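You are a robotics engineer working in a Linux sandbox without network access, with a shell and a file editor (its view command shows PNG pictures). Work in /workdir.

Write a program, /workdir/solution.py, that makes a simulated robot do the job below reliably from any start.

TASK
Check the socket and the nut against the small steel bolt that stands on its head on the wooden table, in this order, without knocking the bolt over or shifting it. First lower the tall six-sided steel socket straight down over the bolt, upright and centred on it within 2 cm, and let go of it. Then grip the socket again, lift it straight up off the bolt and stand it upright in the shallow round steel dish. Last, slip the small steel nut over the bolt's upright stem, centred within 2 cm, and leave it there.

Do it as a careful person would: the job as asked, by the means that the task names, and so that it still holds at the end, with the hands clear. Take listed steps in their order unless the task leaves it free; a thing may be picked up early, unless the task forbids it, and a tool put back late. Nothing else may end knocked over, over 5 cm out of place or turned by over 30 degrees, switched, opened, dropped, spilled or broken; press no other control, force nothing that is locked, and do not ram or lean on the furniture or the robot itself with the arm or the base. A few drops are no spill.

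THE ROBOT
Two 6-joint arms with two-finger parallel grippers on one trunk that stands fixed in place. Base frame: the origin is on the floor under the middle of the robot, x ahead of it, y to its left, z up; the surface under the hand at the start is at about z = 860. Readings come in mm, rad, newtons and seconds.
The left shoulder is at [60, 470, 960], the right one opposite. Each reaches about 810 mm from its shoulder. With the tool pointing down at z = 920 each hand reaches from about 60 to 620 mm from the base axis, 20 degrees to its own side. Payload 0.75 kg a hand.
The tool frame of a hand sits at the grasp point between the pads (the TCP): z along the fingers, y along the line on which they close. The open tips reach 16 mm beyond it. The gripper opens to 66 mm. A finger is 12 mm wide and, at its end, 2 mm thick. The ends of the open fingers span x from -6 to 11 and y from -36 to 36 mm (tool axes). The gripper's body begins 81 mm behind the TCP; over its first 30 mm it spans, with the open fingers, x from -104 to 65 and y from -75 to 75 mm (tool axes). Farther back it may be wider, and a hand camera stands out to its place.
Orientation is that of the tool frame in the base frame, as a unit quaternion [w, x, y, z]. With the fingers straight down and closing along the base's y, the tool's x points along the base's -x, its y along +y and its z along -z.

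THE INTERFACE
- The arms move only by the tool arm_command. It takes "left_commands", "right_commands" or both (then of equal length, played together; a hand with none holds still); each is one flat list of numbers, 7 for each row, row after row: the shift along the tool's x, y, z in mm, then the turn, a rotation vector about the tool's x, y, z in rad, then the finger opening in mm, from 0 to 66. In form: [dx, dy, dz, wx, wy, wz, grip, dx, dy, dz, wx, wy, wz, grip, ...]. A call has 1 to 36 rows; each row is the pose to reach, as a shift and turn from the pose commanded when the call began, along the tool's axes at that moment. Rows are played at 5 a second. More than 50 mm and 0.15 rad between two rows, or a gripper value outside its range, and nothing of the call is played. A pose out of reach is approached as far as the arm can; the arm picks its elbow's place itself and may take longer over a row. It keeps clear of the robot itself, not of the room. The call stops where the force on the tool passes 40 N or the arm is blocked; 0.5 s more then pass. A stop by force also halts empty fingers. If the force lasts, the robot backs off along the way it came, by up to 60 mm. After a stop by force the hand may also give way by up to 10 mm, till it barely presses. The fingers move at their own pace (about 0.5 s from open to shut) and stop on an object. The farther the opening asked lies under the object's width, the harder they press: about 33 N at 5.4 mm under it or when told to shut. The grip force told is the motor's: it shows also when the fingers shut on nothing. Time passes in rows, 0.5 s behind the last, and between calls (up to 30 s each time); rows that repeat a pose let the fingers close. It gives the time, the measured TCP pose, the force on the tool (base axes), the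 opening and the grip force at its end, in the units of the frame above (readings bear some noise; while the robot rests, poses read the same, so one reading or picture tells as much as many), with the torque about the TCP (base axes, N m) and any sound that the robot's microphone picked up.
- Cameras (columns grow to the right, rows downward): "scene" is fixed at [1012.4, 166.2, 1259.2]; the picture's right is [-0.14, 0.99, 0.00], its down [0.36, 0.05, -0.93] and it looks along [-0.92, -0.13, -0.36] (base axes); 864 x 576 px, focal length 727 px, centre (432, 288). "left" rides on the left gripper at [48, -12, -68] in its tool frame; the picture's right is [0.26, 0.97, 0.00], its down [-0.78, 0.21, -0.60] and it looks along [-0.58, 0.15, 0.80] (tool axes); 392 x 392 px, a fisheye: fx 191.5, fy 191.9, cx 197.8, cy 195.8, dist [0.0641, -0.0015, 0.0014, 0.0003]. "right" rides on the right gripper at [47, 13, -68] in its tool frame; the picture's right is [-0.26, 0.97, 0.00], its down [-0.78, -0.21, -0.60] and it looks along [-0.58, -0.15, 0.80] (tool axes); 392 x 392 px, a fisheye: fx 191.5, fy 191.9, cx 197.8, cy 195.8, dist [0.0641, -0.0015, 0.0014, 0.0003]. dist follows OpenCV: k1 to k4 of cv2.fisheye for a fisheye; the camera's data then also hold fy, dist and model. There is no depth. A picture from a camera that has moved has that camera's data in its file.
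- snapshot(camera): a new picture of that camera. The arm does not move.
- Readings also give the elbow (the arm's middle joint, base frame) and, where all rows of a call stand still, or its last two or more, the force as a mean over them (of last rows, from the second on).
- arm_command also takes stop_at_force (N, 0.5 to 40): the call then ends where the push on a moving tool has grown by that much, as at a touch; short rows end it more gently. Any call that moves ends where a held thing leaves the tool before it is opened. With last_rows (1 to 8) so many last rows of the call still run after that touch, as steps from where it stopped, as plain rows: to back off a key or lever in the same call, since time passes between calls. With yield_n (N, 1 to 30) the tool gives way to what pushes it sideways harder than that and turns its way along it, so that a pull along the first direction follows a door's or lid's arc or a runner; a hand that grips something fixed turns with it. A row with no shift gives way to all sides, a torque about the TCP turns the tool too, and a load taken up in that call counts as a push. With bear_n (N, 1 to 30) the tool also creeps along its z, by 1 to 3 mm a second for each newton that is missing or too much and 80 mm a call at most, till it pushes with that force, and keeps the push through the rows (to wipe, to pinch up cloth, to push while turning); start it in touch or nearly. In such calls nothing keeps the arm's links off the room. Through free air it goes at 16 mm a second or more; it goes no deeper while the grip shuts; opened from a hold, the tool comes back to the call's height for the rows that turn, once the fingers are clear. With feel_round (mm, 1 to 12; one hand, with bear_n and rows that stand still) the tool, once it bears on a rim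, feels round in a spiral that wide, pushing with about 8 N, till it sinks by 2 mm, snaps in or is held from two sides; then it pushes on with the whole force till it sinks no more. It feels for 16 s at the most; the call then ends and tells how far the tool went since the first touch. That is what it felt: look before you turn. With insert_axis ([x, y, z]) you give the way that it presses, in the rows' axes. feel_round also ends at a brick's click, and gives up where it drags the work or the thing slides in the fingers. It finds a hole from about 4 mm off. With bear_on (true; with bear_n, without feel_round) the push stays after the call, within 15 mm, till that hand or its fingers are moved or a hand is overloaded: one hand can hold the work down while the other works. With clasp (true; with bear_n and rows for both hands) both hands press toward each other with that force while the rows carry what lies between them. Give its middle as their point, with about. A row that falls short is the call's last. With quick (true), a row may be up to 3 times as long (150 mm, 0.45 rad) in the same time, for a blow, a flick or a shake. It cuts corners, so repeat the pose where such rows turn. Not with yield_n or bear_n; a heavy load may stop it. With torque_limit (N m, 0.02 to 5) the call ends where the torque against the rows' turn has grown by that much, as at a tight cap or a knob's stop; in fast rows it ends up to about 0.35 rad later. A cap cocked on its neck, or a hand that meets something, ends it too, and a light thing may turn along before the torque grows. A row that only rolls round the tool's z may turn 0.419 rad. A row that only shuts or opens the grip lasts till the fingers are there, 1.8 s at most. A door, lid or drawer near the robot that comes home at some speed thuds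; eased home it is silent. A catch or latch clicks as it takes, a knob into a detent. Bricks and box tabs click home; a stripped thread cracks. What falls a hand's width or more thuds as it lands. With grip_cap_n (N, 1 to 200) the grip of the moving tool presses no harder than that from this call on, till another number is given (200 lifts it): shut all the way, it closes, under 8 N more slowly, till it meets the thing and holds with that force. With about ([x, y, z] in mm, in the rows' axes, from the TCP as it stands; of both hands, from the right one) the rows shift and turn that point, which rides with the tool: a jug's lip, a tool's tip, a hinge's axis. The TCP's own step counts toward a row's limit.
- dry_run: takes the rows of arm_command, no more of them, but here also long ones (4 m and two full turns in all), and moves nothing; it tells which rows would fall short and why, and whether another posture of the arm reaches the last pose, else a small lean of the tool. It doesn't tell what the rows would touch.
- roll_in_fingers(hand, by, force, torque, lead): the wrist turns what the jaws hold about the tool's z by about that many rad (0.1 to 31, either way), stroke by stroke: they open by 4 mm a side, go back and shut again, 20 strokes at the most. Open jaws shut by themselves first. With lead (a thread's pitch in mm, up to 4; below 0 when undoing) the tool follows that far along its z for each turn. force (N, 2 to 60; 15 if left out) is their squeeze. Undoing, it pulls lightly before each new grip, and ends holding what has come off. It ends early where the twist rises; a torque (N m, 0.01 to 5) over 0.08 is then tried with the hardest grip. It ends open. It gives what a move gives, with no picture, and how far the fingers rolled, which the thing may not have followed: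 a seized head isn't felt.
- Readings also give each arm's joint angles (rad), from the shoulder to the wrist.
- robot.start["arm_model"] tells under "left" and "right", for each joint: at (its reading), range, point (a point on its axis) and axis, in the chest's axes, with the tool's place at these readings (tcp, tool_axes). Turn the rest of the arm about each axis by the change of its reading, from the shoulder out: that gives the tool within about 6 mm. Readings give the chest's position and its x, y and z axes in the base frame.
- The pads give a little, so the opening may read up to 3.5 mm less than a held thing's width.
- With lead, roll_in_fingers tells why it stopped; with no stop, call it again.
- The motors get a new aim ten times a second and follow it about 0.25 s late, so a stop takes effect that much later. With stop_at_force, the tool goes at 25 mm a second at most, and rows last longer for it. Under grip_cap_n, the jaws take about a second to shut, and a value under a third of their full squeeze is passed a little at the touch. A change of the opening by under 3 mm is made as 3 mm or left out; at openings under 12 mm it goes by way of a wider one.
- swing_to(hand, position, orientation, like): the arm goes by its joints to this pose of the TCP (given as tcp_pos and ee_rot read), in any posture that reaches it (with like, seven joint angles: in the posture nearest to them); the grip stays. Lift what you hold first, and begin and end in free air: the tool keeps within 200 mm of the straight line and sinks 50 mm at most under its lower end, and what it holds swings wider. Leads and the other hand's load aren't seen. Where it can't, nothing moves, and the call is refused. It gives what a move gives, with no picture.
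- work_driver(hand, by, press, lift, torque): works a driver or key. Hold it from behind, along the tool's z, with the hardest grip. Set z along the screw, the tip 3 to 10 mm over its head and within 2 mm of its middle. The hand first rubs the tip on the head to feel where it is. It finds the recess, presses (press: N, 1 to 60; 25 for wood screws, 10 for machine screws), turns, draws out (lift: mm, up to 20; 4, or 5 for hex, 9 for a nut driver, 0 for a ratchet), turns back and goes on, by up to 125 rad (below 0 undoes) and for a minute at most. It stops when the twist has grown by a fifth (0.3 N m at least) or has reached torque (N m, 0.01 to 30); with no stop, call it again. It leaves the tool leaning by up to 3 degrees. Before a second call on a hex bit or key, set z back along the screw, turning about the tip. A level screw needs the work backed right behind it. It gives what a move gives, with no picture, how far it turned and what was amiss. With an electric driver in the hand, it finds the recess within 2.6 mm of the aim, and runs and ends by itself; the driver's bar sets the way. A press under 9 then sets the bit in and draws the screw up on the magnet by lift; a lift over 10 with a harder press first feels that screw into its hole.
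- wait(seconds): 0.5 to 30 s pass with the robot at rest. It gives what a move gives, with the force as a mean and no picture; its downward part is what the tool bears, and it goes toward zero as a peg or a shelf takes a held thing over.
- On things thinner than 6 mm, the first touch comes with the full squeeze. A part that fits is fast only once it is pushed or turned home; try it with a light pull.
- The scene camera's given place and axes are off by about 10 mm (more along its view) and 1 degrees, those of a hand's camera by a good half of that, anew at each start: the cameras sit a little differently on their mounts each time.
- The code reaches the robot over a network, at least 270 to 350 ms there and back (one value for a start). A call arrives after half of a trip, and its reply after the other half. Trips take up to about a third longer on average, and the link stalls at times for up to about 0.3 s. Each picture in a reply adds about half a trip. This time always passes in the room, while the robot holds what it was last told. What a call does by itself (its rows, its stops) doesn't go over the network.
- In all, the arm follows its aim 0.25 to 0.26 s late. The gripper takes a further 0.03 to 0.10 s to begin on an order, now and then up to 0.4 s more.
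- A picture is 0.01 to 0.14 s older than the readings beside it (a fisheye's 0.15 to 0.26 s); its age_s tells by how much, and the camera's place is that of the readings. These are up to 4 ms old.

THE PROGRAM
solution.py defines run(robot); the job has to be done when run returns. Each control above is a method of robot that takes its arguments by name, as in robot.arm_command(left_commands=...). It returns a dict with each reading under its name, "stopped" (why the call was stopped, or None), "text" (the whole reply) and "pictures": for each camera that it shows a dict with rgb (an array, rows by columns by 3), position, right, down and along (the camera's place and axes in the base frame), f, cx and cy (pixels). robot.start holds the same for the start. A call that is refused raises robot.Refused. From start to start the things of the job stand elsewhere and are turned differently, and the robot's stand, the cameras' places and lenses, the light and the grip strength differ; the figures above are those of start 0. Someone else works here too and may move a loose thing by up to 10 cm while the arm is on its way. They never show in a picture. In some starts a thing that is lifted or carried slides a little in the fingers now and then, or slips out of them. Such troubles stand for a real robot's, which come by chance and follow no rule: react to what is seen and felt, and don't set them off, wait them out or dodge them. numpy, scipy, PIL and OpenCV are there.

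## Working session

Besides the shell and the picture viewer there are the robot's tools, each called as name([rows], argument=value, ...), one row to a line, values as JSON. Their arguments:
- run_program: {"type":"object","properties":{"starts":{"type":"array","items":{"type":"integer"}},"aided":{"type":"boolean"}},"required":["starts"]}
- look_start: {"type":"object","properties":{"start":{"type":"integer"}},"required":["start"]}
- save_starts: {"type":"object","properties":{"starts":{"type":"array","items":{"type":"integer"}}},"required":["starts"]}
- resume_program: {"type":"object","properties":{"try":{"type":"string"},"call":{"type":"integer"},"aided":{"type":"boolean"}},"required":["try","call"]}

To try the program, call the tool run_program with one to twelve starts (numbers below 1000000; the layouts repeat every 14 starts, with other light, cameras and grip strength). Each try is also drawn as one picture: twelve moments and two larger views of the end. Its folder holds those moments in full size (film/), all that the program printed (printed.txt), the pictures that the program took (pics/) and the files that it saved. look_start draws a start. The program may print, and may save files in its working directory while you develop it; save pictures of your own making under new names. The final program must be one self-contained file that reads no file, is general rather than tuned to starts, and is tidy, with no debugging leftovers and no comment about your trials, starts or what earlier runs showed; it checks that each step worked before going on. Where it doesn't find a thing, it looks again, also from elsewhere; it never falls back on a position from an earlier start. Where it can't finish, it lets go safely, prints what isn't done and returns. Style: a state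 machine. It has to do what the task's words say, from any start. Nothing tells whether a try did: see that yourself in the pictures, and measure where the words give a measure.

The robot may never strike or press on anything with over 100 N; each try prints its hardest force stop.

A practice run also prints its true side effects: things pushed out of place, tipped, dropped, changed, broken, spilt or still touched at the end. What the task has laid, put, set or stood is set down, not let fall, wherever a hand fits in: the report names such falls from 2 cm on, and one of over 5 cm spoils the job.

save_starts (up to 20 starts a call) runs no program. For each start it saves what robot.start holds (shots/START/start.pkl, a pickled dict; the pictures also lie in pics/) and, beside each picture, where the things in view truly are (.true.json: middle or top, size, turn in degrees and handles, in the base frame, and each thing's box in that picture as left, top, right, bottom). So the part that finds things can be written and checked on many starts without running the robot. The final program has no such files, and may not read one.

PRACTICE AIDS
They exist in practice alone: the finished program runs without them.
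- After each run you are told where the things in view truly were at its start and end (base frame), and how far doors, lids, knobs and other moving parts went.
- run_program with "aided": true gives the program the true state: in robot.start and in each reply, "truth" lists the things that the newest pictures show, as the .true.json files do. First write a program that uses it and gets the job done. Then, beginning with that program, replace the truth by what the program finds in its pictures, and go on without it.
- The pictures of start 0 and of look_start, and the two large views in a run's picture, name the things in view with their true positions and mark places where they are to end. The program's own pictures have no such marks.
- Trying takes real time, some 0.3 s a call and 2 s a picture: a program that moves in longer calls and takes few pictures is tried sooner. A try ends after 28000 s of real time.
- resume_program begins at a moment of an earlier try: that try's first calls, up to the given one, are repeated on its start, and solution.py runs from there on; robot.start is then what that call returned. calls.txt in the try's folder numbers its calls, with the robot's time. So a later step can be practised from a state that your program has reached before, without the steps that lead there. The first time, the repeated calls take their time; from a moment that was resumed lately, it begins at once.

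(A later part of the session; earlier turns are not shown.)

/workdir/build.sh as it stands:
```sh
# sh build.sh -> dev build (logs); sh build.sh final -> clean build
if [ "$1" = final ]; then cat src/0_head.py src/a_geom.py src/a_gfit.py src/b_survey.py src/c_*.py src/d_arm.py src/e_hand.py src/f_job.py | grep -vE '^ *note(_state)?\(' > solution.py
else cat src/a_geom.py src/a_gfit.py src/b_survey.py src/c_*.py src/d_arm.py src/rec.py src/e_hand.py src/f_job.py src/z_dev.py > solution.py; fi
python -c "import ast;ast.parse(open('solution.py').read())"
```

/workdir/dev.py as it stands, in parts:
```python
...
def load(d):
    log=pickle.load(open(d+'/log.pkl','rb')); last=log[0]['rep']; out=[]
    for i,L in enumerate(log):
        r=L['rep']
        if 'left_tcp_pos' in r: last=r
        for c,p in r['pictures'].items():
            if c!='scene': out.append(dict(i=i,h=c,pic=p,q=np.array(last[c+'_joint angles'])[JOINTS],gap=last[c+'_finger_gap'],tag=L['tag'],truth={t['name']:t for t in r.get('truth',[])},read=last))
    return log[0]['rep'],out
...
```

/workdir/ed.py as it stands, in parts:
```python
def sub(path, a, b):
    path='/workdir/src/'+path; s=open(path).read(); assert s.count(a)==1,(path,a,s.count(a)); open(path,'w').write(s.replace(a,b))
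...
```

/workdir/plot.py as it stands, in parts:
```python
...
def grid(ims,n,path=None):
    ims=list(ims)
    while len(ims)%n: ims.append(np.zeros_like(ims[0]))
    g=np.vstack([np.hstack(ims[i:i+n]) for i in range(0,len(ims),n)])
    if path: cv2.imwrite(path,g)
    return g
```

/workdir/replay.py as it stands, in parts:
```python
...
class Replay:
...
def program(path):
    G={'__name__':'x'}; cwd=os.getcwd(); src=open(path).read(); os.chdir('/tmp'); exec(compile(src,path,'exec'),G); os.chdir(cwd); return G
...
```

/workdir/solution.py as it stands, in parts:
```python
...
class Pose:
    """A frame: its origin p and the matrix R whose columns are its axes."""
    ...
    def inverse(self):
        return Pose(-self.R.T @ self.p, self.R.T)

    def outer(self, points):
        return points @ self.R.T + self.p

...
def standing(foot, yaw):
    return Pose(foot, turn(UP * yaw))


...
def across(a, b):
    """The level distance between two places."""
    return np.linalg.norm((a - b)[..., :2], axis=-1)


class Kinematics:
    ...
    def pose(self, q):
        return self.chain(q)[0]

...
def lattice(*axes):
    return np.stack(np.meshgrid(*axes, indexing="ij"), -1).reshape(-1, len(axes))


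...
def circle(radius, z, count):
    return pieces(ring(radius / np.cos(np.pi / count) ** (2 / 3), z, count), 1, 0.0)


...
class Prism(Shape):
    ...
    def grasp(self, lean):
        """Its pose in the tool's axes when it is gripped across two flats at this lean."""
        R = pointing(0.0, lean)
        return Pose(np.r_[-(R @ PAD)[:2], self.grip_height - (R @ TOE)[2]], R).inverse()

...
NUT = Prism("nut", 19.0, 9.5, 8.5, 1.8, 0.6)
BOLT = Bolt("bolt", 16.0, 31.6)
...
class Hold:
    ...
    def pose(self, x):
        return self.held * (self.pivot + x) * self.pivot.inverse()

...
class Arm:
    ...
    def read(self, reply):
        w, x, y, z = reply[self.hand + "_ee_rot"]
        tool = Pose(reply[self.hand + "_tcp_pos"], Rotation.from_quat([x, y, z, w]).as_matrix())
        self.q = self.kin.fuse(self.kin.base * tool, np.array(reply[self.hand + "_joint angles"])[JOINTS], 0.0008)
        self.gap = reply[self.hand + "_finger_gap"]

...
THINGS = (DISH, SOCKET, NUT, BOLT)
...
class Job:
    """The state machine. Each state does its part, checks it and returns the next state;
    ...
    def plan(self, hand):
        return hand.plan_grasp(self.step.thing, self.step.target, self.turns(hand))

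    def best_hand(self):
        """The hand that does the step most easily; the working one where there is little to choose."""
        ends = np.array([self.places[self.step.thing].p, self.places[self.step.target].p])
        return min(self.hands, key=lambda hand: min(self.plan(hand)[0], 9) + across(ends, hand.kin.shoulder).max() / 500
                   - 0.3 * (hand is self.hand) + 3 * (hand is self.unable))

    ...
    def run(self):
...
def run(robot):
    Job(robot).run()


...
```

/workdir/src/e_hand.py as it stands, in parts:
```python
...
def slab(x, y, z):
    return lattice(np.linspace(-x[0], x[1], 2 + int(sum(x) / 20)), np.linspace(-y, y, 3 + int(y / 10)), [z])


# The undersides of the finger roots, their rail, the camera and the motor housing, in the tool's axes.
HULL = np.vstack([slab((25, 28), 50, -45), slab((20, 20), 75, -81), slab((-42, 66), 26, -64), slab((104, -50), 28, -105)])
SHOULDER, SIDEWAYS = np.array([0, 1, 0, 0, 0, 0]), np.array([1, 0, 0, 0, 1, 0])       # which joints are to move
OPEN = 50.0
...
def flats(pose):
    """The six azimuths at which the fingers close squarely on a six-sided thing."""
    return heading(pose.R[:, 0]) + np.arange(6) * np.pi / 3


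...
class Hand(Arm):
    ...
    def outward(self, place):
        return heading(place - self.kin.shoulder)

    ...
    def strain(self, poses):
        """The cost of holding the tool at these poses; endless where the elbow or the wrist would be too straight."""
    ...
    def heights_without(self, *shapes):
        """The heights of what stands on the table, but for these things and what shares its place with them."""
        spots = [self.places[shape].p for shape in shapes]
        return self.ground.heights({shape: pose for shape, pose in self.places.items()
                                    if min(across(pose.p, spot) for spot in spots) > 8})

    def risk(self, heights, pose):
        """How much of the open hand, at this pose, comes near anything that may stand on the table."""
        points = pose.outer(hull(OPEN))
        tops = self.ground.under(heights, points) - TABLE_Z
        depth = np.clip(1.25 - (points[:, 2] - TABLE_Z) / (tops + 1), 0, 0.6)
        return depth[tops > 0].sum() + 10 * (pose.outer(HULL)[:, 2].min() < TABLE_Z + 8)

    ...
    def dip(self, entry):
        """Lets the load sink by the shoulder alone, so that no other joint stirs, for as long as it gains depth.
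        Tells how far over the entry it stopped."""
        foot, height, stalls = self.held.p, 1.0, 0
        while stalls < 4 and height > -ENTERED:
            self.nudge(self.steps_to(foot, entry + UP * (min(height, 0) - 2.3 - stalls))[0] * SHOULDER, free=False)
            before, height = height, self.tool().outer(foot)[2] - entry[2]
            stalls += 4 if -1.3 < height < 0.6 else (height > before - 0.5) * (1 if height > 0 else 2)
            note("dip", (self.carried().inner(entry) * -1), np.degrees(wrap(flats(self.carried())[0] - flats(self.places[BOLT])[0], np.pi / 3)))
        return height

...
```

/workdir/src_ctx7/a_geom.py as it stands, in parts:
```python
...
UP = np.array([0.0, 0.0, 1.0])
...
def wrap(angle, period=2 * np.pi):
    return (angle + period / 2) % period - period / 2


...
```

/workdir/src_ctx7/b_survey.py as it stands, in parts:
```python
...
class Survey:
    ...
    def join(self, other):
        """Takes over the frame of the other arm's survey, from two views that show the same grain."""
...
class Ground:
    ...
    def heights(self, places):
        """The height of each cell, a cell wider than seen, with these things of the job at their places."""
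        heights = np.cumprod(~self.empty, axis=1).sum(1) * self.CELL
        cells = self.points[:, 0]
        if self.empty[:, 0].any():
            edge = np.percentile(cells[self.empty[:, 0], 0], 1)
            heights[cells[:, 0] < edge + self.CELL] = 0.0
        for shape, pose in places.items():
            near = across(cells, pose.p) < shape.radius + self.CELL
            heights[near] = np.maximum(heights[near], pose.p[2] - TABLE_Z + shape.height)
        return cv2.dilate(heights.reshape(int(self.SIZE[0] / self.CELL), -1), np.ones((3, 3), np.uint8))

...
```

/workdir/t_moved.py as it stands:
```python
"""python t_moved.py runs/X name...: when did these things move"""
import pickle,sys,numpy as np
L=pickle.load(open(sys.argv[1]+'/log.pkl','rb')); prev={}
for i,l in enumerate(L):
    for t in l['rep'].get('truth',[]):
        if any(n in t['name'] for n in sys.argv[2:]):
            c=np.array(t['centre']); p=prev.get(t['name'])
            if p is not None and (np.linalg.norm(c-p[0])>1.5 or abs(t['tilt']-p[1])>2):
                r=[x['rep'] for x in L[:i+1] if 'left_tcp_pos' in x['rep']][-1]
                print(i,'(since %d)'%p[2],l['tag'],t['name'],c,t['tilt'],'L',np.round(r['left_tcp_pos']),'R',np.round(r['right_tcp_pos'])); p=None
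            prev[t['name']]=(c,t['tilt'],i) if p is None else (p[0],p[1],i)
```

```bash
cd /workdir && time python t_map.py own 030_start19:143 030_start19:155 030_start19:165 && grep -n "" runs/030_start19/notes.txt | sed -n '/take 142/,/== bring/p' | cut -c1-200 | head -60; python t_moved.py runs/030_start19 cup 2>&1 | head -30
```

```text
199:== take 142 right [('deep', [542, 128, 896], 0), ('bolt', [437, 12, 876], 0), ('part', [541, 128, 873], 0), ('nut', [402, -104, 865], 0)]
200:plan nut [0.68 5.84 0.45] -1.24 right
201:plan nut [1.16 5.84 0.85] 0.59 left
202:plan nut [0.68 5.84 0.45] -1.24 right
203:move over [ 417.92 -137.65  964.81] [ 407.84 -113.92  918.21] [(0, 113), (-1, 113)]
204:climb [-0.51 -0.06 -0.2 ]
205:climb [ 0.33 -0.41  9.89]
206:look [345.38 -70.05 963.55] True
207:confirm nut 3 [ 408.57 -114.33  860.  ] [-0.1  -0.02  0.  ] 0.88 [0.64]
208:look [348.18 -68.86 935.74] True
209:confirm nut 4 [ 408.58 -114.28  860.  ] [0.01 0.05 0.  ] 0.92 [0.68]
210:lower [ 0.52 -0.29  8.98] 6.0
211:lower [0.89 1.28 7.84] 6.0
212:lower [0.87 1.24 6.98] 5.49
213:lower [0.98 0.99 6.47] 4.89
214:lower [0.99 1.31 6.11] 4.53
215:lower [0.88 1.47 5.12] 5.78
216:lower [0.87 0.98 5.02] 3.58
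217:lower [1.24 0.87 4.16] 5.01
218:lower [1.71 0.06 3.63] 2.91
219:lower [1.29 0.04 3.32] 2.54
220:lower [1.28 0.26 2.61] 3.82
221:lower [0.99 1.06 2.08] 1.83
222:lower [1.13 1.16 1.69] 1.5
223:lower [1.24 1.36 1.72] 3.0
224:lower [1.5  1.83 1.97] 4.5
225:look [344.49 -66.96 920.12] True
226:confirm nut 5 [ 408.59 -114.28  860.  ] [ 0.01 -0.    0.  ] 0.96 [0.73]
227:at grasp [-0.58  3.08 -1.88] [1.06 2.91 1.95]
228:held nut [  1.47  -0.61   0.     0.7    0.85 -26.54] 0.79
229:look [344.71 -66.3  918.55] True
230:gripped 18.1 [-0.17 -0.6   0.92 11.36 38.27 24.  ]
231:climb [ 0.52  1.04 -3.86]
232:climb [-0.05 -1.09 -3.68]
233:climb [ 1.2  -0.19 -0.58]
234:rise 8.94 [ 1.18 -0.3   8.38]
235:held nut [-0.01  0.02  0.11  1.31 -0.3  -0.34] 0.84
236:look [346.27 -65.84 926.15] True
237:== bring 171 right [('deep', [542, 128, 896], 0), ('bolt', [437, 12, 876], 0), ('part', [541, 128, 873], 0), ('nut', [404, -103, 873], 5)]
150 (since 149) take mixing cup [ 352. -199.  911.] 3 L [ 185.  344. 1132.] R [ 400. -109.  884.]
152 (since 151) take mixing cup [ 353. -198.  912.] 4 L [ 185.  343. 1132.] R [ 401. -109.  883.]
155 (since 154) take mixing cup [ 355. -198.  912.] 5 L [ 185.  343. 1133.] R [ 401. -110.  881.]
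158 (since 157) take mixing cup [ 357. -198.  913.] 6 L [ 186.  343. 1133.] R [ 401. -110.  879.]
160 (since 159) take mixing cup [ 359. -198.  914.] 8 L [ 186.  343. 1133.] R [ 401. -109.  878.]
164 (since 163) take mixing cup [ 360. -197.  915.] 9 L [ 186.  344. 1133.] R [ 401. -108.  877.]
167 (since 166) take mixing cup [ 357. -202.  911.] 1 L [ 186.  344. 1132.] R [ 401. -107.  882.]
real	1m42.451s
user	2m34.323s
sys	0m1.875s
```

View /workdir/pics/a.png

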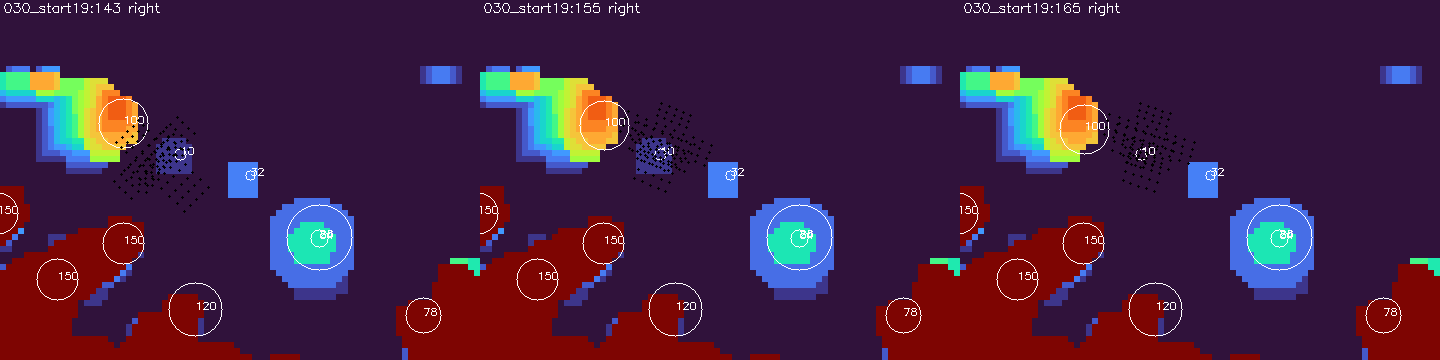

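```bash
cd /workdir && ls runs/030_start19 runs/030_start19/film | head -40; python - <<'E'
import pickle,numpy as np
L=pickle.load(open('runs/030_start19/log.pkl','rb'))
for k in (146,149,150,164):
    r=L[k]['rep']; print(k,L[k]['name'],r.get('right_tcp_pos'),r.get('right_ee_rot'),r.get('right_elbow'),r.get('right_force'))
for t in L[0]['rep']['truth']: print(t['name'],t['centre'],t.get('size'))
E
```

```text
runs/030_start19:
calls.txt
film
film.png
log.pkl
notes.txt
pics
printed.txt
solution.py

runs/030_start19/film:
00_0s.png
01_31s.png
02_70s.png
03_116s.png
04_147s.png
05_187s.png
06_233s.png
07_295s.png
08_371s.png
09_511s.png
10_634s.png
11_779s.png
146 arm_command [399.4, -111.8, 889.4] [0.193, 0.225, 0.954, -0.045] [174.0, -304.9, 1191.0] [-1.2, 0.7, 0.5]
149 arm_command [400.5, -109.5, 884.9] [0.196, 0.214, 0.956, -0.047] [175.0, -301.8, 1187.9] [-9.9, -11.7, 5.9]
150 arm_command [400.4, -109.4, 884.0] [0.197, 0.21, 0.956, -0.053] [174.8, -300.0, 1187.0] [-9.8, -14.2, 6.5]
164 arm_command [401.0, -107.8, 877.1] [0.205, 0.153, 0.962, -0.097] [178.0, -288.8, 1176.0] [-5.5, -4.5, 7.5]
deep plug socket [339.0, 191.0, 892.0] [32.0, 27.0, 64.0]
bolt [437.0, 11.0, 876.0] [18.0, 16.0, 32.0]
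parts dish [541.0, 128.0, 873.0] [112.0, 109.0, 26.0]
nut [402.0, -104.0, 865.0] [22.0, 19.0, 10.0]
mixing cup [350.0, -200.0, 911.0] [84.0, 82.0, 100.0]
shop rag [352.0, -272.0, 865.0] None
two-cycle oil bottle cap [550.0, -200.0, 1004.0] [41.0, 41.0, 16.0]
stir stick [290.0, -330.0, 863.0] [220.0, 16.0, 6.0]
two-cycle oil bottle [550.0, -200.0, 935.0] [72.0, 72.0, 150.0]
mixing fuel bottle cap [500.0, -410.0, 1004.0] [41.0, 41.0, 16.0]
coolant bottle cap [610.0, -310.0, 1004.0] [41.0, 41.0, 16.0]
coolant overflow tank [660.0, -80.0, 920.0] [90.0, 88.0, 120.0]
mixing fuel bottle [500.0, -410.0, 935.0] [72.0, 72.0, 150.0]
coolant bottle [610.0, -310.0, 935.0] [72.0, 72.0, 150.0]
```

```bash
cd /workdir && cat t_plan.py replay.py ed.py; ls cache; ls runs/030_start19/pics | head -50
```

```text
"""plans for all layouts from the truth, without clutter"""
from replay import *
import json,glob,time
G=program('/workdir/solution.py'); globals().update({k:v for k,v in G.items() if k[0]!='_' and k not in('run','note')})
for s in range(14):
    class R: start=pickle.load(open(f'shots/{s}/start.pkl','rb'))
    T={}
    for f in glob.glob(f'shots/{s}/pics/*.true.json'):
        j=json.load(open(f)); j=j if isinstance(j,list) else [v for v in j.values() if isinstance(v,list) and v and isinstance(v[0],dict)][0]
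        for t in j: T[t['name']]=t
    job=Job(R); job.ground.empty[:]=True; out=[]
    try:
        for sh,n in NAMES.items(): job.places[sh]=standing(np.r_[T[n]['centre'][:2],860],np.radians([T[n][q] for q in('yaw','turn','turned') if q in T[n]][0]))
    except KeyError as e: print(s,'missing',e); continue
    t0=time.time()
    while job.to_do:
        res=[job.plan(h) for h in job.hands]; job.hand=job.best_hand()
        out.append(' '.join('%s%s %.2f lean %.2f'%('*'*(h is job.hand),h.hand[0],r[0],r[2]) for h,r in zip(job.hands,res)))
        job.places[job.step.thing]=standing(job.places[job.step.target].p,0.3); job.to_do.pop(0)
    print(s,' | '.join(out),'%.1fs'%((time.time()-t0)/12))
"""replay(run_dir, hook): runs the run's own copy of the program (or solution.py) against the logged replies"""
import pickle,os,sys,numpy as np,cv2
from plot import grid
class End(BaseException): pass
class Replay:
    class Refused(Exception): pass
    def __init__(s,d): s.log=pickle.load(open(d+'/log.pkl','rb')); s.start=s.log[0]['rep']; s.k=0
    def __getattr__(s,name):
        def call(**kw):
            s.k+=1
            if s.k>=len(s.log) or s.log[s.k]['name']!=name: raise End
            return s.log[s.k]['rep']
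        return call
def program(path):
    G={'__name__':'x'}; cwd=os.getcwd(); src=open(path).read(); os.chdir('/tmp'); exec(compile(src,path,'exec'),G); os.chdir(cwd); return G
def replay(d,G):
    r=Replay(d); job=G['Job'](G['Recorder'](r)); G['R']=r
    try: job.run()
    except End: pass
    return job
def draw(parts,size=220):
    out=[]; H=size/2
    for im,e,_,ok in parts:
        c=e.mean((0,1)); r=max(20,abs(e-c).max()*1.4); k=H/r; A=np.array([[k,0,H-k*c[0]],[0,k,H-k*c[1]]])
        o=cv2.warpAffine(im[...,::-1].copy(),A,(size,size),flags=cv2.INTER_CUBIC); o=np.clip(255*(np.maximum(o,0)/np.percentile(o,99))**0.7,0,255).astype(np.uint8)
        for p,g in zip(e,ok):
            if g: cv2.line(o,*[tuple(np.round((A@np.r_[q,1])*16).astype(int)) for q in p],(0,255,0),1,cv2.LINE_AA,4)
        out.append(o)
    return out
np.set_printoptions(precision=2,suppress=True,linewidth=170)
def sub(path, a, b):
    path='/workdir/src/'+path; s=open(path).read(); assert s.count(a)==1,(path,a,s.count(a)); open(path,'w').write(s.replace(a,b))
def between(path, a, b, new):
    path='/workdir/src/'+path; s=open(path).read(); i=s.index(a); j=s.index(b,i) if b else len(s); open(path,'w').write(s[:i]+new+s[j:])
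1.pkl
10.pkl
2.pkl
3.pkl
4.pkl
5.pkl
7.pkl
8.pkl
9.pkl
000_left.json
000_left.png
000_right.json
000_right.png
000_scene.json
000_scene.png
004_right.json
004_right.png
006_right.json
006_right.png
009_right.json
009_right.png
011_right.json
011_right.png
014_right.json
014_right.png
016_right.json
016_right.png
019_left.json
019_left.png
021_left.json
021_left.png
024_left.json
024_left.png
026_left.json
026_left.png
029_left.json
029_left.png
031_left.json
031_left.png
034_left.json
034_left.png
036_left.json
036_left.png
039_left.json
039_left.png
041_left.json
041_left.png
044_left.json
044_left.png
047_left.json
047_left.png
055_left.json
055_left.png
058_left.json
058_left.png
061_left.json
061_left.png
064_left.json
064_left.png
```

```bash
cd /workdir && cat > t_dumpg.py <<'E'
"""dumps the Ground at the first nut take of each run -> cache/g_RUN.pkl"""
from replay import *
from multiprocessing import Pool
import re
def one(d):
    p='/workdir/runs/'+d; G=program(p+'/solution.py'); G['print']=lambda *a,**k:0
    lines=open(p+'/notes.txt').read().split('\n'); k=None
    for l in lines:
        if l.startswith('== take'): last=int(l.split()[2])
        if l.startswith('plan nut') and 'last' in dir() and l0.startswith('== take'): k=last; break
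        l0=l
    r=Replay(p); r.log=r.log[:k]; os.chdir('/tmp'); job=G['Job'](G['Recorder'](r))
    try: job.run()
    except End: pass
    h=job.hand
    pickle.dump(dict(empty=h.ground.empty,places={s.name:(q.p,q.R) for s,q in job.places.items()},known=h.robot.known,start=r.start,hand=h.hand),open('/workdir/cache/g_%s.pkl'%d,'wb'))
    return d,k
if __name__=='__main__':
    with Pool(2) as p: print(p.map(one,sys.argv[1:],1))
E
time python t_dumpg.py 029_start14 029_start18 030_start16 030_start17 030_start19 030_start26 029_start23 030_start21
```

```text
[('029_start14', 127), ('029_start18', 138), ('030_start16', 124), ('030_start17', 133), ('030_start19', 130), ('030_start26', 137), ('029_start23', 124), ('030_start21', 135)]
real	3m28.035s
user	6m24.276s
sys	0m2.592s
```

```bash
cd /workdir && cat > t_cup.py <<'E'
from replay import *
import glob
G=program('/workdir/solution.py'); globals().update({k:v for k,v in G.items() if k[0]!='_' and k not in('run','note')})
ims=[]
for f in sorted(glob.glob('cache/g_*.pkl')):
    D=pickle.load(open(f,'rb')); K=D['known']
    class R: start=D['start']
    job=Job(R); job.ground.empty[:]=D['empty']
    for s in THINGS: job.places[s]=Pose(*D['places'][s.name])
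    off=job.places[BOLT].p[:2]-K['bolt']['centre'][:2]; off2=job.places[NUT].p[:2]-K['nut']['centre'][:2]
    cup=np.array(K['mixing cup']['centre'][:2])+off2
    e=D['empty'].reshape(70,100,-1); i,j=np.round((cup-[100,-500])/10).astype(int)
    row=[]
    for lev in (0,3,6,8,9,10,12):
        im=cv2.resize((~e[i-9:i+10,j-9:j+10,lev]*np.uint8(160)),None,fx=7,fy=7,interpolation=cv2.INTER_NEAREST); im=cv2.cvtColor(im,cv2.COLOR_GRAY2BGR)
        px=lambda p:tuple((((np.array(p[:2])-[100,-500])/10-[i-9.5,j-9.5])*7).astype(int)[::-1].tolist())
        cv2.circle(im,px(cup),29,(0,255,0),1); cv2.circle(im,px(job.places[NUT].p),7,(0,0,255),1); cv2.putText(im,f[8:-4][-2:]+' z%d'%(lev*10),(2,10),0,.35,(0,255,255)); row.append(im)
    ims+=row; print(f,off,off2,cup-job.places[NUT].p[:2])
grid(ims,7,'pics/a.png')
E
python t_cup.py
```

```text
cache/g_029_start14.pkl [0.5  2.27] [1.34 2.01] [  45. -132.]
cache/g_029_start18.pkl [-7.36  9.19] [-5.91  8.26] [  -8. -116.]
cache/g_029_start23.pkl [-20.23  12.35] [-16.65  10.31] [  40. -268.]
cache/g_030_start16.pkl [-3.86 -1.11] [-3.09 -0.92] [-41. -89.]
cache/g_030_start17.pkl [ 12.56 -10.77] [10.62 -9.32] [  58. -137.]
cache/g_030_start19.pkl [  7.7  -11.14] [  5.67 -10.78] [-52. -96.]
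cache/g_030_start21.pkl [-4.85  2.16] [-3.6   1.53] [ -21. -162.]
cache/g_030_start26.pkl [-1.77  2.02] [-1.37  2.21] [ 44. -76.]
```

View /workdir/pics/a.png

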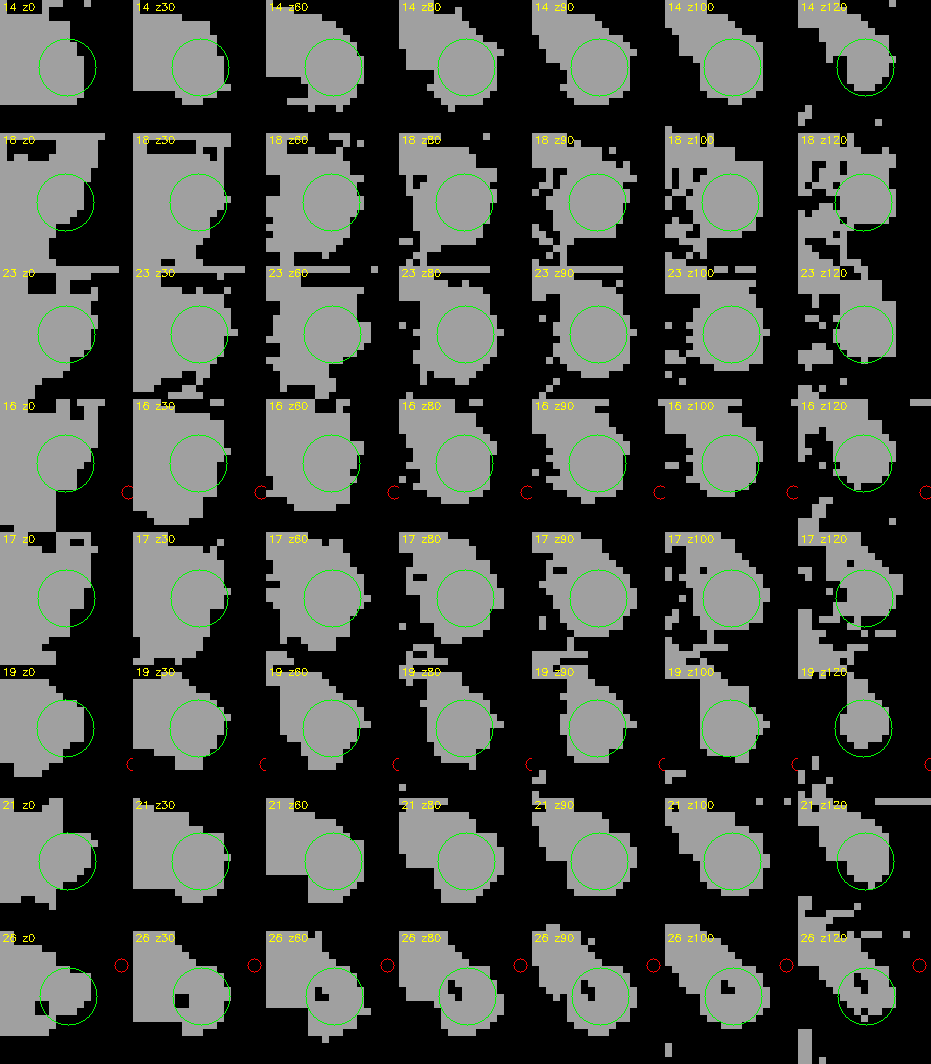

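```bash
cd /workdir
cat > t_cup2.py <<'E'
"""true clearance between hand and cup for planned nut grasps"""
from replay import *
import glob
from multiprocessing import Pool
G=program('/workdir/solution.py'); globals().update({k:v for k,v in G.items() if k[0]!='_' and k not in('run','note')})
def box(x,y,z): return lattice(np.linspace(*x,12),np.linspace(*y,16),np.linspace(*z,4))
B=np.vstack([box((-25,28),(-50,50),(-81,-45)),box((-20,20),(-75,75),(-100,-81)),box((42,66),(-26,26),(-88,-64)),box((-104,-50),(-28,28),(-140,-105)),box((-50,50),(-30,30),(-140,-85))])
def clear(pose,cup):
    p=pose.outer(B); r=np.linalg.norm(p[:,:2]-cup,axis=1)-np.interp(p[:,2],[860,961],[30,42]); z=p[:,2]-961
    return np.where((r>0)&(z>0),np.hypot(r,z),np.maximum(r,z)).min()
def one(f):
    D=pickle.load(open(f,'rb')); K=D['known']
    class R: start=D['start']
    job=Job(R); job.to_do=job.to_do[2:]
    for s in THINGS: job.places[s]=Pose(*D['places'][s.name])
    nut=job.places[NUT]; cup=np.array(K['mixing cup']['centre'][:2])+nut.p[:2]-K['nut']['centre'][:2]
    rng=np.random.default_rng(1); out=[]
    for k in range(7):
        job.ground.empty[:]=D['empty']
        while k:
            p=nut.p+np.r_[rng.normal(0,35,2),0]
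            if 60<np.linalg.norm(p[:2]-cup)<135 and across(p,job.places[BOLT].p)>50 or np.linalg.norm(nut.p[:2]-cup)>200: job.places[NUT]=standing(p,rng.uniform(0,6)); break
        job.ground.clear(NUT,job.places[NUT])
        h=job.best_hand(); c,az,lean=job.plan(h); pose=standing(job.places[NUT].p,az)*NUT.grasp(lean).inverse()
        out.append('%s d%3d c%4.1f l%.2f [%3d]'%(h.hand[0],np.linalg.norm(job.places[NUT].p[:2]-cup),c,lean,clear(pose,cup)))
    return f[-6:-4]+' '+' | '.join(out)
if __name__=='__main__':
    with Pool(2) as p: print('\n'.join(p.map(one,[f for f in sorted(glob.glob('cache/g_*.pkl')) if '23' not in f],1)))
E
sh build.sh; time python t_cup2.py
python - <<'E'
from ed import *
sub('b_survey.py','''        heights = np.cumprod(~self.empty, axis=1).sum(1) * self.CELL
        cells = self.points[:, 0]
''','''        cells, square = self.points[:, 0], np.ones((3, 3), np.uint8)
        solid = np.ones((np.array(self.SIZE) / self.CELL).astype(int), np.uint8)
        heights = np.zeros(len(cells))
        for level, empty in enumerate(self.empty.T):
            overhang = level in (2, 5)
            solid = (cv2.dilate(solid, square) if overhang else solid) * ~empty.reshape(solid.shape)
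            heights[solid.ravel() > 0] = (level + 1) * self.CELL
''')
sub('b_survey.py','''        return cv2.dilate(heights.reshape(int(self.SIZE[0] / self.CELL), -1), np.ones((3, 3), np.uint8))''','''        return cv2.dilate(heights.reshape(solid.shape), square)''')
sub('b_survey.py','''"""The height of each cell, a cell wider than seen, with these things of the job at their places."""''','''"""The height of each cell, a cell wider than seen, with these things of the job at their places.
        Whatever is solid stands on the table, though it may widen toward its top."""''')
E
sh build.sh; time python t_cup2.py
```

```text
14 r d139 c 0.2 l0.20 [ 15] | r d 92 c 0.5 l0.25 [  7] | r d116 c 0.2 l0.20 [ -6] | r d129 c 0.2 l0.20 [ 18] | r d116 c 0.2 l0.20 [ -6] | r d109 c 0.4 l0.20 [ 11] | r d 99 c 0.7 l0.35 [ 30]
18 r d116 c 0.3 l0.20 [ -2] | r d 73 c 1.3 l0.60 [ 30] | r d100 c 0.7 l0.40 [ 16] | r d127 c 0.2 l0.20 [  6] | r d 94 c 1.3 l0.45 [ 44] | r d106 c 0.7 l0.20 [ 22] | r d116 c 0.3 l0.20 [ -5]
16 r d 97 c 0.8 l0.30 [ 13] | r d129 c 0.4 l0.30 [ -2] | r d120 c 0.7 l0.30 [ 37] | r d111 c 0.8 l0.30 [ 31] | r d103 c 0.8 l0.30 [ 10] | r d 84 c 1.3 l0.50 [ 38] | r d109 c 0.8 l0.45 [  4]
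17 r d148 c 0.3 l0.30 [ 31] | r d102 c 0.7 l0.50 [ 34] | r d125 c 0.7 l0.30 [ 50] | r d 99 c 0.7 l0.45 [ 17] | r d123 c 0.6 l0.30 [ 42] | r d120 c 0.5 l0.30 [ 34] | r d110 c 0.7 l0.40 [ 46]
19 r d109 c 0.7 l0.45 [ -2] | r d 81 c 1.1 l0.50 [  1] | r d102 c 0.9 l0.55 [ -2] | r d124 c 0.5 l0.45 [ -4] | r d 99 c 1.2 l0.45 [  8] | r d122 c 0.5 l0.40 [ -6] | r d 80 c 1.5 l0.45 [ 27]
21 r d163 c 0.4 l0.30 [ 35] | r d120 c 0.5 l0.30 [  1] | r d 87 c 1.2 l0.65 [  6] | r d104 c 0.7 l0.30 [ 22] | r d121 c 0.6 l0.25 [ -1] | r d130 c 0.4 l0.30 [  2] | r d120 c 0.6 l0.25 [  3]
26 r d 87 c 1.3 l0.60 [ 46] | r d109 c 0.5 l0.25 [ 12] | r d 63 c 2.1 l0.65 [ 30] | r d 91 c 1.2 l0.45 [ 37] | r d 77 c 1.3 l0.65 [ 41] | r d 78 c 1.4 l0.60 [ 46] | r d 92 c 1.2 l0.55 [ 44]
14 r d139 c 0.2 l0.20 [ 15] | r d 92 c 0.8 l0.55 [ 23] | r d116 c 0.7 l0.25 [ 36] | r d129 c 0.3 l0.30 [ 12] | r d116 c 0.5 l0.25 [ 24] | r d109 c 0.5 l0.30 [ 20] | r d 99 c 0.8 l0.50 [ 42]
18 r d116 c 0.8 l0.35 [ 44] | r d 73 c 2.4 l0.70 [ 36] | r d100 c 0.8 l0.45 [ 19] | r d127 c 0.6 l0.20 [ 28] | r d 94 c 1.4 l0.55 [ 54] | r d106 c 0.8 l0.30 [ 30] | r d116 c 0.5 l0.25 [ 14]
16 r d 97 c 0.9 l0.40 [ 18] | r d129 c 0.4 l0.30 [ -2] | r d120 c 0.7 l0.30 [ 37] | r d111 c 0.8 l0.30 [ 31] | r d103 c 0.9 l0.40 [ 18] | r d 84 c 1.3 l0.60 [ 45] | r d109 c 1.1 l0.65 [ 18]
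17 r d148 c 0.3 l0.30 [ 31] | r d102 c 0.7 l0.55 [ 36] | r d125 c 0.7 l0.35 [ 55] | r d 99 c 0.7 l0.45 [ 17] | r d123 c 0.6 l0.30 [ 42] | r d120 c 0.5 l0.30 [ 34] | r d110 c 0.8 l0.55 [ 59]
19 r d109 c 1.9 l0.50 [  1] | r d 81 c 3.0 l0.60 [  6] | r d102 c 2.2 l0.35 [ 35] | r d124 c 0.8 l0.45 [ 19] | r d 99 c 1.7 l0.35 [ 26] | l d122 c 0.8 l0.65 [ 75] | r d 80 c 1.6 l0.45 [ 27]
21 r d163 c 0.4 l0.30 [ 35] | l d120 c 0.8 l0.65 [ 74] | r d 87 c 1.5 l0.55 [ 32] | r d104 c 0.8 l0.35 [ 25] | r d121 c 0.7 l0.30 [ 23] | r d130 c 0.5 l0.30 [ 13] | r d120 c 0.7 l0.35 [ 16]
26 r d 87 c 1.3 l0.60 [ 46] | r d109 c 0.6 l0.35 [ 21] | r d 63 c 2.1 l0.65 [ 30] | r d 91 c 1.2 l0.55 [ 45] | r d 77 c 2.0 l0.70 [ 44] | r d 78 c 1.5 l0.65 [ 49] | r d 92 c 1.2 l0.55 [ 44]
real	0m20.152s
user	0m32.850s
sys	0m0.143s

real	0m20.644s
user	0m33.631s
sys	0m0.172s
```

```bash
cd /workdir && cat > t_cup3.py <<'E'
from t_cup2 import *
D=pickle.load(open('cache/g_030_start19.pkl','rb')); K=D['known']
class R: start=D['start']
job=Job(R); job.to_do=job.to_do[2:]
for s in THINGS: job.places[s]=Pose(*D['places'][s.name])
nut=job.places[NUT]; cup=np.array(K['mixing cup']['centre'][:2])+nut.p[:2]-K['nut']['centre'][:2]
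job.ground.empty[:]=D['empty']
for h in job.hands:
    H=h.heights_without(NUT); print(h.hand,job.plan(h))
    for az in flats(nut):
        if abs(wrap(az-h.outward(nut.p)))>2.2: continue
        print('%5.2f'%wrap(az-h.outward(nut.p)),' | '.join('%4.1f %4.1f [%3d]'%(h.risk(H,p),h.strain([p,p+UP*50]),clear(p,cup)) for l in (.2,.35,.5,.65,.8) for p in [standing(nut.p,az)*NUT.grasp(l).inverse()]))
E
python t_cup3.py
```

```text
right (np.float64(1.9427714964752443), np.float64(2.687760631754106), np.float64(0.49999999999999994))
-0.20  3.1  0.0 [ -9] |  6.0  0.0 [-14] |  8.5  0.0 [-15] | 13.2  0.6 [-18] | 16.2  inf [-26]
 0.84  1.9  0.0 [ -6] |  4.9  0.0 [ -6] |  7.4  0.0 [-11] | 12.9  0.0 [-18] | 16.1  0.0 [-30]
 1.89  1.7  0.0 [ -1] |  1.4  0.0 [  0] |  0.8  0.1 [  1] |  0.4  0.3 [ 11] |  0.1  0.6 [ 22]
-1.25  2.0  0.0 [ -3] |  2.0  0.0 [ -2] |  1.5  0.0 [ -1] |  1.0  0.0 [  4] |  0.5  0.0 [ 15]
left (np.float64(2.1968105696157894), np.float64(4.7821557341473016), np.float64(0.7499999999999998))
 1.63  3.1  inf [ -9] |  6.0  inf [-14] |  8.5  inf [-15] | 13.2  inf [-18] | 16.2  inf [-26]
-1.51  0.6  inf [ 26] |  0.1  inf [ 42] |  0.0  inf [ 58] |  0.0  inf [ 68] |  0.0  inf [ 78]
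-0.47  0.3  inf [ 25] |  0.1  inf [ 40] |  0.0  inf [ 55] |  0.3  inf [ 64] |  1.1  0.3 [ 73]
 0.58  2.0  inf [ -3] |  2.0  inf [ -2] |  1.5  inf [ -1] |  1.0  inf [  4] |  0.5  0.6 [ 15]
```

```bash
cd /workdir && python - <<'E'
from ed import *
sub('e_hand.py','return depth[tops > 0].sum() + 10 *','return 2.5 * depth[tops > 0].sum() + 10 *')
sub('e_hand.py','''            stalls += 4 if -1.3 < height < 0.6 else (height > before - 0.5) * (1 if height > 0 else 2)''','''            on_rim = self.load is NUT and -1.3 < height < 0.6
            stalls += 4 if on_rim else (height > before - 0.5) * (1 if height > 0 else 2)''')
E
sh build.sh; python t_cup2.py; grep -n "dip\|TROUBLE\|^==" runs/030_start24/notes.txt | cut -c1-110 | head -40
```

```text
14 r d139 c 0.2 l0.20 [ 15] | r d 92 c 0.8 l0.55 [ 23] | r d116 c 0.7 l0.30 [ 41] | r d129 c 0.3 l0.30 [ 12] | r d116 c 0.5 l0.25 [ 24] | r d109 c 0.5 l0.30 [ 20] | r d 99 c 0.8 l0.50 [ 42]
18 r d116 c 0.8 l0.35 [ 44] | r d 73 c 3.3 l0.75 [ 39] | r d100 c 0.8 l0.45 [ 19] | r d127 c 0.6 l0.20 [ 28] | r d 94 c 1.4 l0.55 [ 54] | r d106 c 0.9 l0.45 [ 38] | r d116 c 0.5 l0.25 [ 14]
16 r d 97 c 0.9 l0.40 [ 18] | r d129 c 0.4 l0.30 [ -2] | r d120 c 0.7 l0.30 [ 37] | r d111 c 0.8 l0.30 [ 31] | r d103 c 0.9 l0.40 [ 18] | r d 84 c 1.3 l0.60 [ 45] | r d109 c 1.1 l0.65 [ 18]
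17 r d148 c 0.3 l0.30 [ 31] | r d102 c 0.7 l0.55 [ 36] | r d125 c 0.7 l0.35 [ 55] | r d 99 c 0.7 l0.45 [ 17] | r d123 c 0.6 l0.30 [ 42] | r d120 c 0.5 l0.30 [ 34] | r d110 c 0.8 l0.55 [ 59]
19 r d109 c 2.1 l0.35 [ 40] | r d 81 c 4.2 l0.80 [ 17] | r d102 c 2.2 l0.35 [ 35] | r d124 c 0.8 l0.45 [ 19] | r d 99 c 1.7 l0.35 [ 26] | l d122 c 0.8 l0.65 [ 75] | r d 80 c 1.9 l0.50 [ 31]
21 r d163 c 0.4 l0.30 [ 35] | l d120 c 0.8 l0.65 [ 74] | r d 87 c 1.5 l0.55 [ 32] | r d104 c 0.8 l0.35 [ 25] | r d121 c 0.7 l0.30 [ 23] | r d130 c 0.5 l0.30 [ 13] | r d120 c 0.7 l0.35 [ 16]
26 r d 87 c 1.4 l0.65 [ 50] | r d109 c 0.6 l0.35 [ 21] | r d 63 c 3.2 l0.75 [ 36] | r d 91 c 1.2 l0.55 [ 45] | l d 77 c 1.9 l0.85 [ 48] | r d 78 c 1.5 l0.65 [ 49] | r d 92 c 1.3 l0.65 [ 51]
1:== begin 1 None [('deep', [245, 217, 892], 0), ('bolt', [315, -3, 876], 0), ('part', [496, 173, 873], 0), ('
2:== survey 3 None [('deep', [245, 217, 892], 0), ('bolt', [315, -3, 876], 0), ('part', [496, 173, 873], 0), (
21:== find 26 left [('deep', [245, 217, 892], 0), ('bolt', [315, -3, 876], 0), ('part', [496, 173, 873], 0), (
35:== take 35 left [('deep', [245, 217, 892], 0), ('bolt', [315, -3, 876], 0), ('part', [496, 173, 873], 0), (
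57:== bring 48 left [('deep', [245, 218, 904], 1), ('bolt', [315, -3, 876], 0), ('part', [496, 173, 873], 0), 
70:== line_up 56 left [('deep', [349, 8, 939], 0), ('bolt', [315, -3, 876], 0), ('part', [496, 173, 873], 0), 
77:dip [ 0.63  0.72 -0.77] 4.11
78:dip [-0.22  1.06 -1.3 ] 4.01
79:dip [ 0.93  0.08 -0.69] 3.73
82:== bring 74 left [('deep', [317, -6, 936], 1), ('bolt', [315, -3, 876], 0), ('part', [496, 173, 873], 0), (
87:== line_up 76 left [('deep', [350, 6, 944], 1), ('bolt', [315, -3, 876], 0), ('part', [496, 173, 873], 0), 
94:dip [ 0.37  0.83 -0.22] 3.5
95:dip [ 0.1  -0.7   1.55] 3.21
96:dip [ 0.61 -0.75  0.94] 3.2
97:dip [ 0.24 -0.73  0.21] 3.21
98:dip [1.93 0.26 1.31] 3.37
99:dip [ 1.69  0.31 -0.21] 3.41
102:== bring 98 left [('deep', [317, -4, 938], 1), ('bolt', [315, -3, 876], 0), ('part', [496, 173, 873], 0), 
107:== line_up 100 left [('deep', [349, 7, 940], 1), ('bolt', [315, -3, 876], 0), ('part', [496, 173, 873], 0)
114:dip [-1.83  0.98  0.11] 4.04
115:dip [ 0.87 -2.    1.13] 3.87
116:dip [ 0.95 -1.9   0.06] 3.88
117:dip [ 0.08  0.67 -0.74] 4.13
120:TROUBLE the socket does not go over the bolt [308.35  -0.15 938.53]
121:== recover 118 left [('deep', [316, -3, 938], 0), ('bolt', [315, -3, 876], 0), ('part', [496, 173, 873], 0
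137:== find 134 left [('deep', [268, 55, 892], 0), ('bolt', [315, -3, 876], 0), ('part', [496, 173, 873], 0), 
150:== take 142 left [('deep', [268, 55, 892], 0), ('bolt', [315, -3, 876], 0), ('part', [496, 173, 873], 0), 
172:== bring 155 left [('deep', [269, 57, 904], 0), ('bolt', [315, -3, 876], 0), ('part', [496, 173, 873], 0),
182:== line_up 161 left [('deep', [287, -25, 938], 0), ('bolt', [315, -3, 876], 0), ('part', [496, 173, 873], 
189:dip [-0.67  0.21 -3.8 ] 3.24
190:== set_down 166 left [('deep', [315, -3, 894], 1), ('bolt', [315, -3, 876], 0), ('part', [496, 173, 873], 
194:== verify 170 left [('deep', [315, -3, 892], 0), ('bolt', [315, -3, 876], 0), ('part', [496, 173, 873], 0)
201:== find 175 left [('deep', [315, -3, 892], 0), ('bolt', [315, -3, 876], 0), ('part', [496, 173, 873], 0), 
214:== take 183 left [('deep', [315, -3, 892], 0), ('bolt', [315, -3, 876], 0), ('part', [496, 173, 873], 0), 
236:== bring 196 left [('deep', [315, -3, 934], 0), ('bolt', [315, -3, 876], 0), ('part', [496, 173, 873], 0),
248:TROUBLE the socket has slid in the fingers [401.18  93.01 919.38]
249:== recover 204 left [('deep', [408, 90, 893], 0), ('bolt', [315, -3, 876], 0), ('part', [496, 173, 873], 0
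254:== find 209 left [('deep', [408, 89, 892], 0), ('bolt', [315, -3, 876], 0), ('part', [496, 173, 873], 0), 
267:== take 217 left [('deep', [408, 89, 892], 0), ('bolt', [315, -3, 876], 0), ('part', [496, 173, 873], 0), 
289:== bring 230 left [('deep', [407, 90, 906], 0), ('bolt', [315, -3, 876], 0), ('part', [496, 173, 873], 0),
```

```bash
cd /workdir && python - <<'E'
from ed import *
sub('e_hand.py','''HULL = np.vstack([slab((25, 28), 50, -45), slab((20, 20), 75, -81), slab((-42, 66), 26, -64), slab((104, -50), 28, -105)])''',
'''HULL = np.vstack([slab((25, 28), 50, -45), slab((20, 20), 75, -81), slab((-42, 66), 26, -64),
                  slab((-50, 66), 26, -95), slab((104, -50), 28, -105)])''')
E
sh build.sh; python t_cup2.py | cut -c1-200; python t_plan.py; cp -r src src_ctx9
```

```text
14 r d139 c 0.2 l0.20 [ 15] | r d 92 c 0.8 l0.55 [ 23] | r d116 c 0.7 l0.30 [ 41] | r d129 c 0.3 l0.20 [ 13] | r d116 c 0.5 l0.25 [ 24] | r d109 c 0.5 l0.30 [ 20] | r d 99 c 0.8 l0.50 [ 42]
18 r d116 c 0.8 l0.35 [ 44] | r d 73 c 3.3 l0.75 [ 39] | r d100 c 0.8 l0.45 [ 19] | r d127 c 0.6 l0.20 [ 28] | r d 94 c 1.4 l0.55 [ 54] | r d106 c 0.9 l0.45 [ 38] | r d116 c 0.5 l0.25 [ 14]
16 r d 97 c 0.9 l0.40 [ 18] | r d129 c 0.5 l0.25 [  8] | r d120 c 0.7 l0.30 [ 37] | r d111 c 0.8 l0.30 [ 31] | r d103 c 0.9 l0.40 [ 18] | r d 84 c 1.3 l0.60 [ 45] | r d109 c 1.1 l0.65 [ 18]
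17 r d148 c 0.3 l0.30 [ 31] | r d102 c 0.7 l0.55 [ 36] | r d125 c 0.7 l0.35 [ 55] | r d 99 c 0.7 l0.45 [ 17] | r d123 c 0.6 l0.30 [ 42] | r d120 c 0.5 l0.30 [ 34] | r d110 c 0.8 l0.55 [ 59]
19 r d109 c 2.1 l0.35 [ 40] | r d 81 c 4.2 l0.80 [ 17] | r d102 c 2.2 l0.35 [ 35] | r d124 c 0.8 l0.45 [ 19] | r d 99 c 1.7 l0.35 [ 26] | l d122 c 0.8 l0.65 [ 75] | r d 80 c 1.9 l0.50 [ 31]
21 r d163 c 0.4 l0.30 [ 35] | l d120 c 0.8 l0.65 [ 74] | r d 87 c 1.5 l0.55 [ 32] | r d104 c 0.8 l0.35 [ 25] | r d121 c 0.7 l0.30 [ 23] | r d130 c 0.5 l0.30 [ 13] | r d120 c 0.7 l0.35 [ 16]
26 r d 87 c 1.4 l0.65 [ 50] | r d109 c 0.6 l0.35 [ 21] | r d 63 c 3.2 l0.75 [ 36] | r d 91 c 1.2 l0.55 [ 45] | l d 77 c 1.9 l0.85 [ 48] | r d 78 c 1.5 l0.65 [ 49] | r d 92 c 1.3 l0.65 [ 51]
0 r 2.36 lean 1.00 *l 0.22 lean 0.20 | r 1.33 lean 0.75 *l 0.31 lean 0.30 | *r 0.22 lean 0.20 l 0.49 lean 0.45 0.3s
1 r 1.01 lean 0.70 *l 0.21 lean 0.20 | r 1.40 lean 0.75 *l 0.26 lean 0.25 | r 0.59 lean 0.50 *l 0.25 lean 0.20 0.3s
2 r 0.37 lean 0.30 *l 0.21 lean 0.20 | r 1.47 lean 0.85 *l 0.56 lean 0.55 | *r 1.79 lean 0.25 l 22.96 lean 0.95 0.6s
3 r 0.47 lean 0.45 *l 0.38 lean 0.35 | r inf lean 0.00 *l 1.32 lean 0.75 | *r 0.36 lean 0.30 l 0.61 lean 0.55 0.4s
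4 r 0.97 lean 0.70 *l 0.63 lean 0.60 | r 2.43 lean 0.95 *l 0.61 lean 0.60 | *r 0.22 lean 0.20 l 1.09 lean 0.70 0.5s
5 r 2.06 lean 0.90 *l 0.38 lean 0.35 | r inf lean 0.00 *l 0.38 lean 0.35 | *r 0.46 lean 0.45 l 1.61 lean 0.85 0.4s
6 r inf lean 0.00 *l 1.24 lean 0.75 | r inf lean 0.00 *l 1.09 lean 0.75 | r 1.91 lean 0.80 *l 1.14 lean 0.70 0.3s
7 r 0.58 lean 0.55 *l 0.47 lean 0.45 | r inf lean 0.00 *l 0.75 lean 0.65 | r 0.40 lean 0.35 *l 0.53 lean 0.50 0.5s
8 *r 0.35 lean 0.35 l 1.25 lean 0.70 | r 1.64 lean 0.80 *l 1.16 lean 0.75 | *r 0.40 lean 0.35 l 1.26 lean 0.80 0.5s
9 r 2.97 lean 1.00 *l 0.22 lean 0.20 | r inf lean 0.00 *l 0.65 lean 0.50 | r inf lean 0.00 *l 0.23 lean 0.20 0.3s
10 r 2.45 lean 1.00 *l 0.22 lean 0.20 | r inf lean 0.00 *l 0.22 lean 0.20 | r 0.23 lean 0.20 *l 0.35 lean 0.25 0.2s
11 r 1.32 lean 0.75 *l 0.20 lean 0.20 | r inf lean 0.00 *l 0.40 lean 0.40 | r 0.50 lean 0.40 *l 0.22 lean 0.20 0.4s
12 *r 0.94 lean 0.65 l 1.08 lean 0.70 | r inf lean 0.00 *l 1.14 lean 0.75 | *r 0.24 lean 0.20 l 1.18 lean 0.75 0.5s
13 *r 0.21 lean 0.20 l 0.50 lean 0.50 | r inf lean 0.00 *l 0.52 lean 0.50 | *r 0.20 lean 0.20 l 0.91 lean 0.60 0.4s
```

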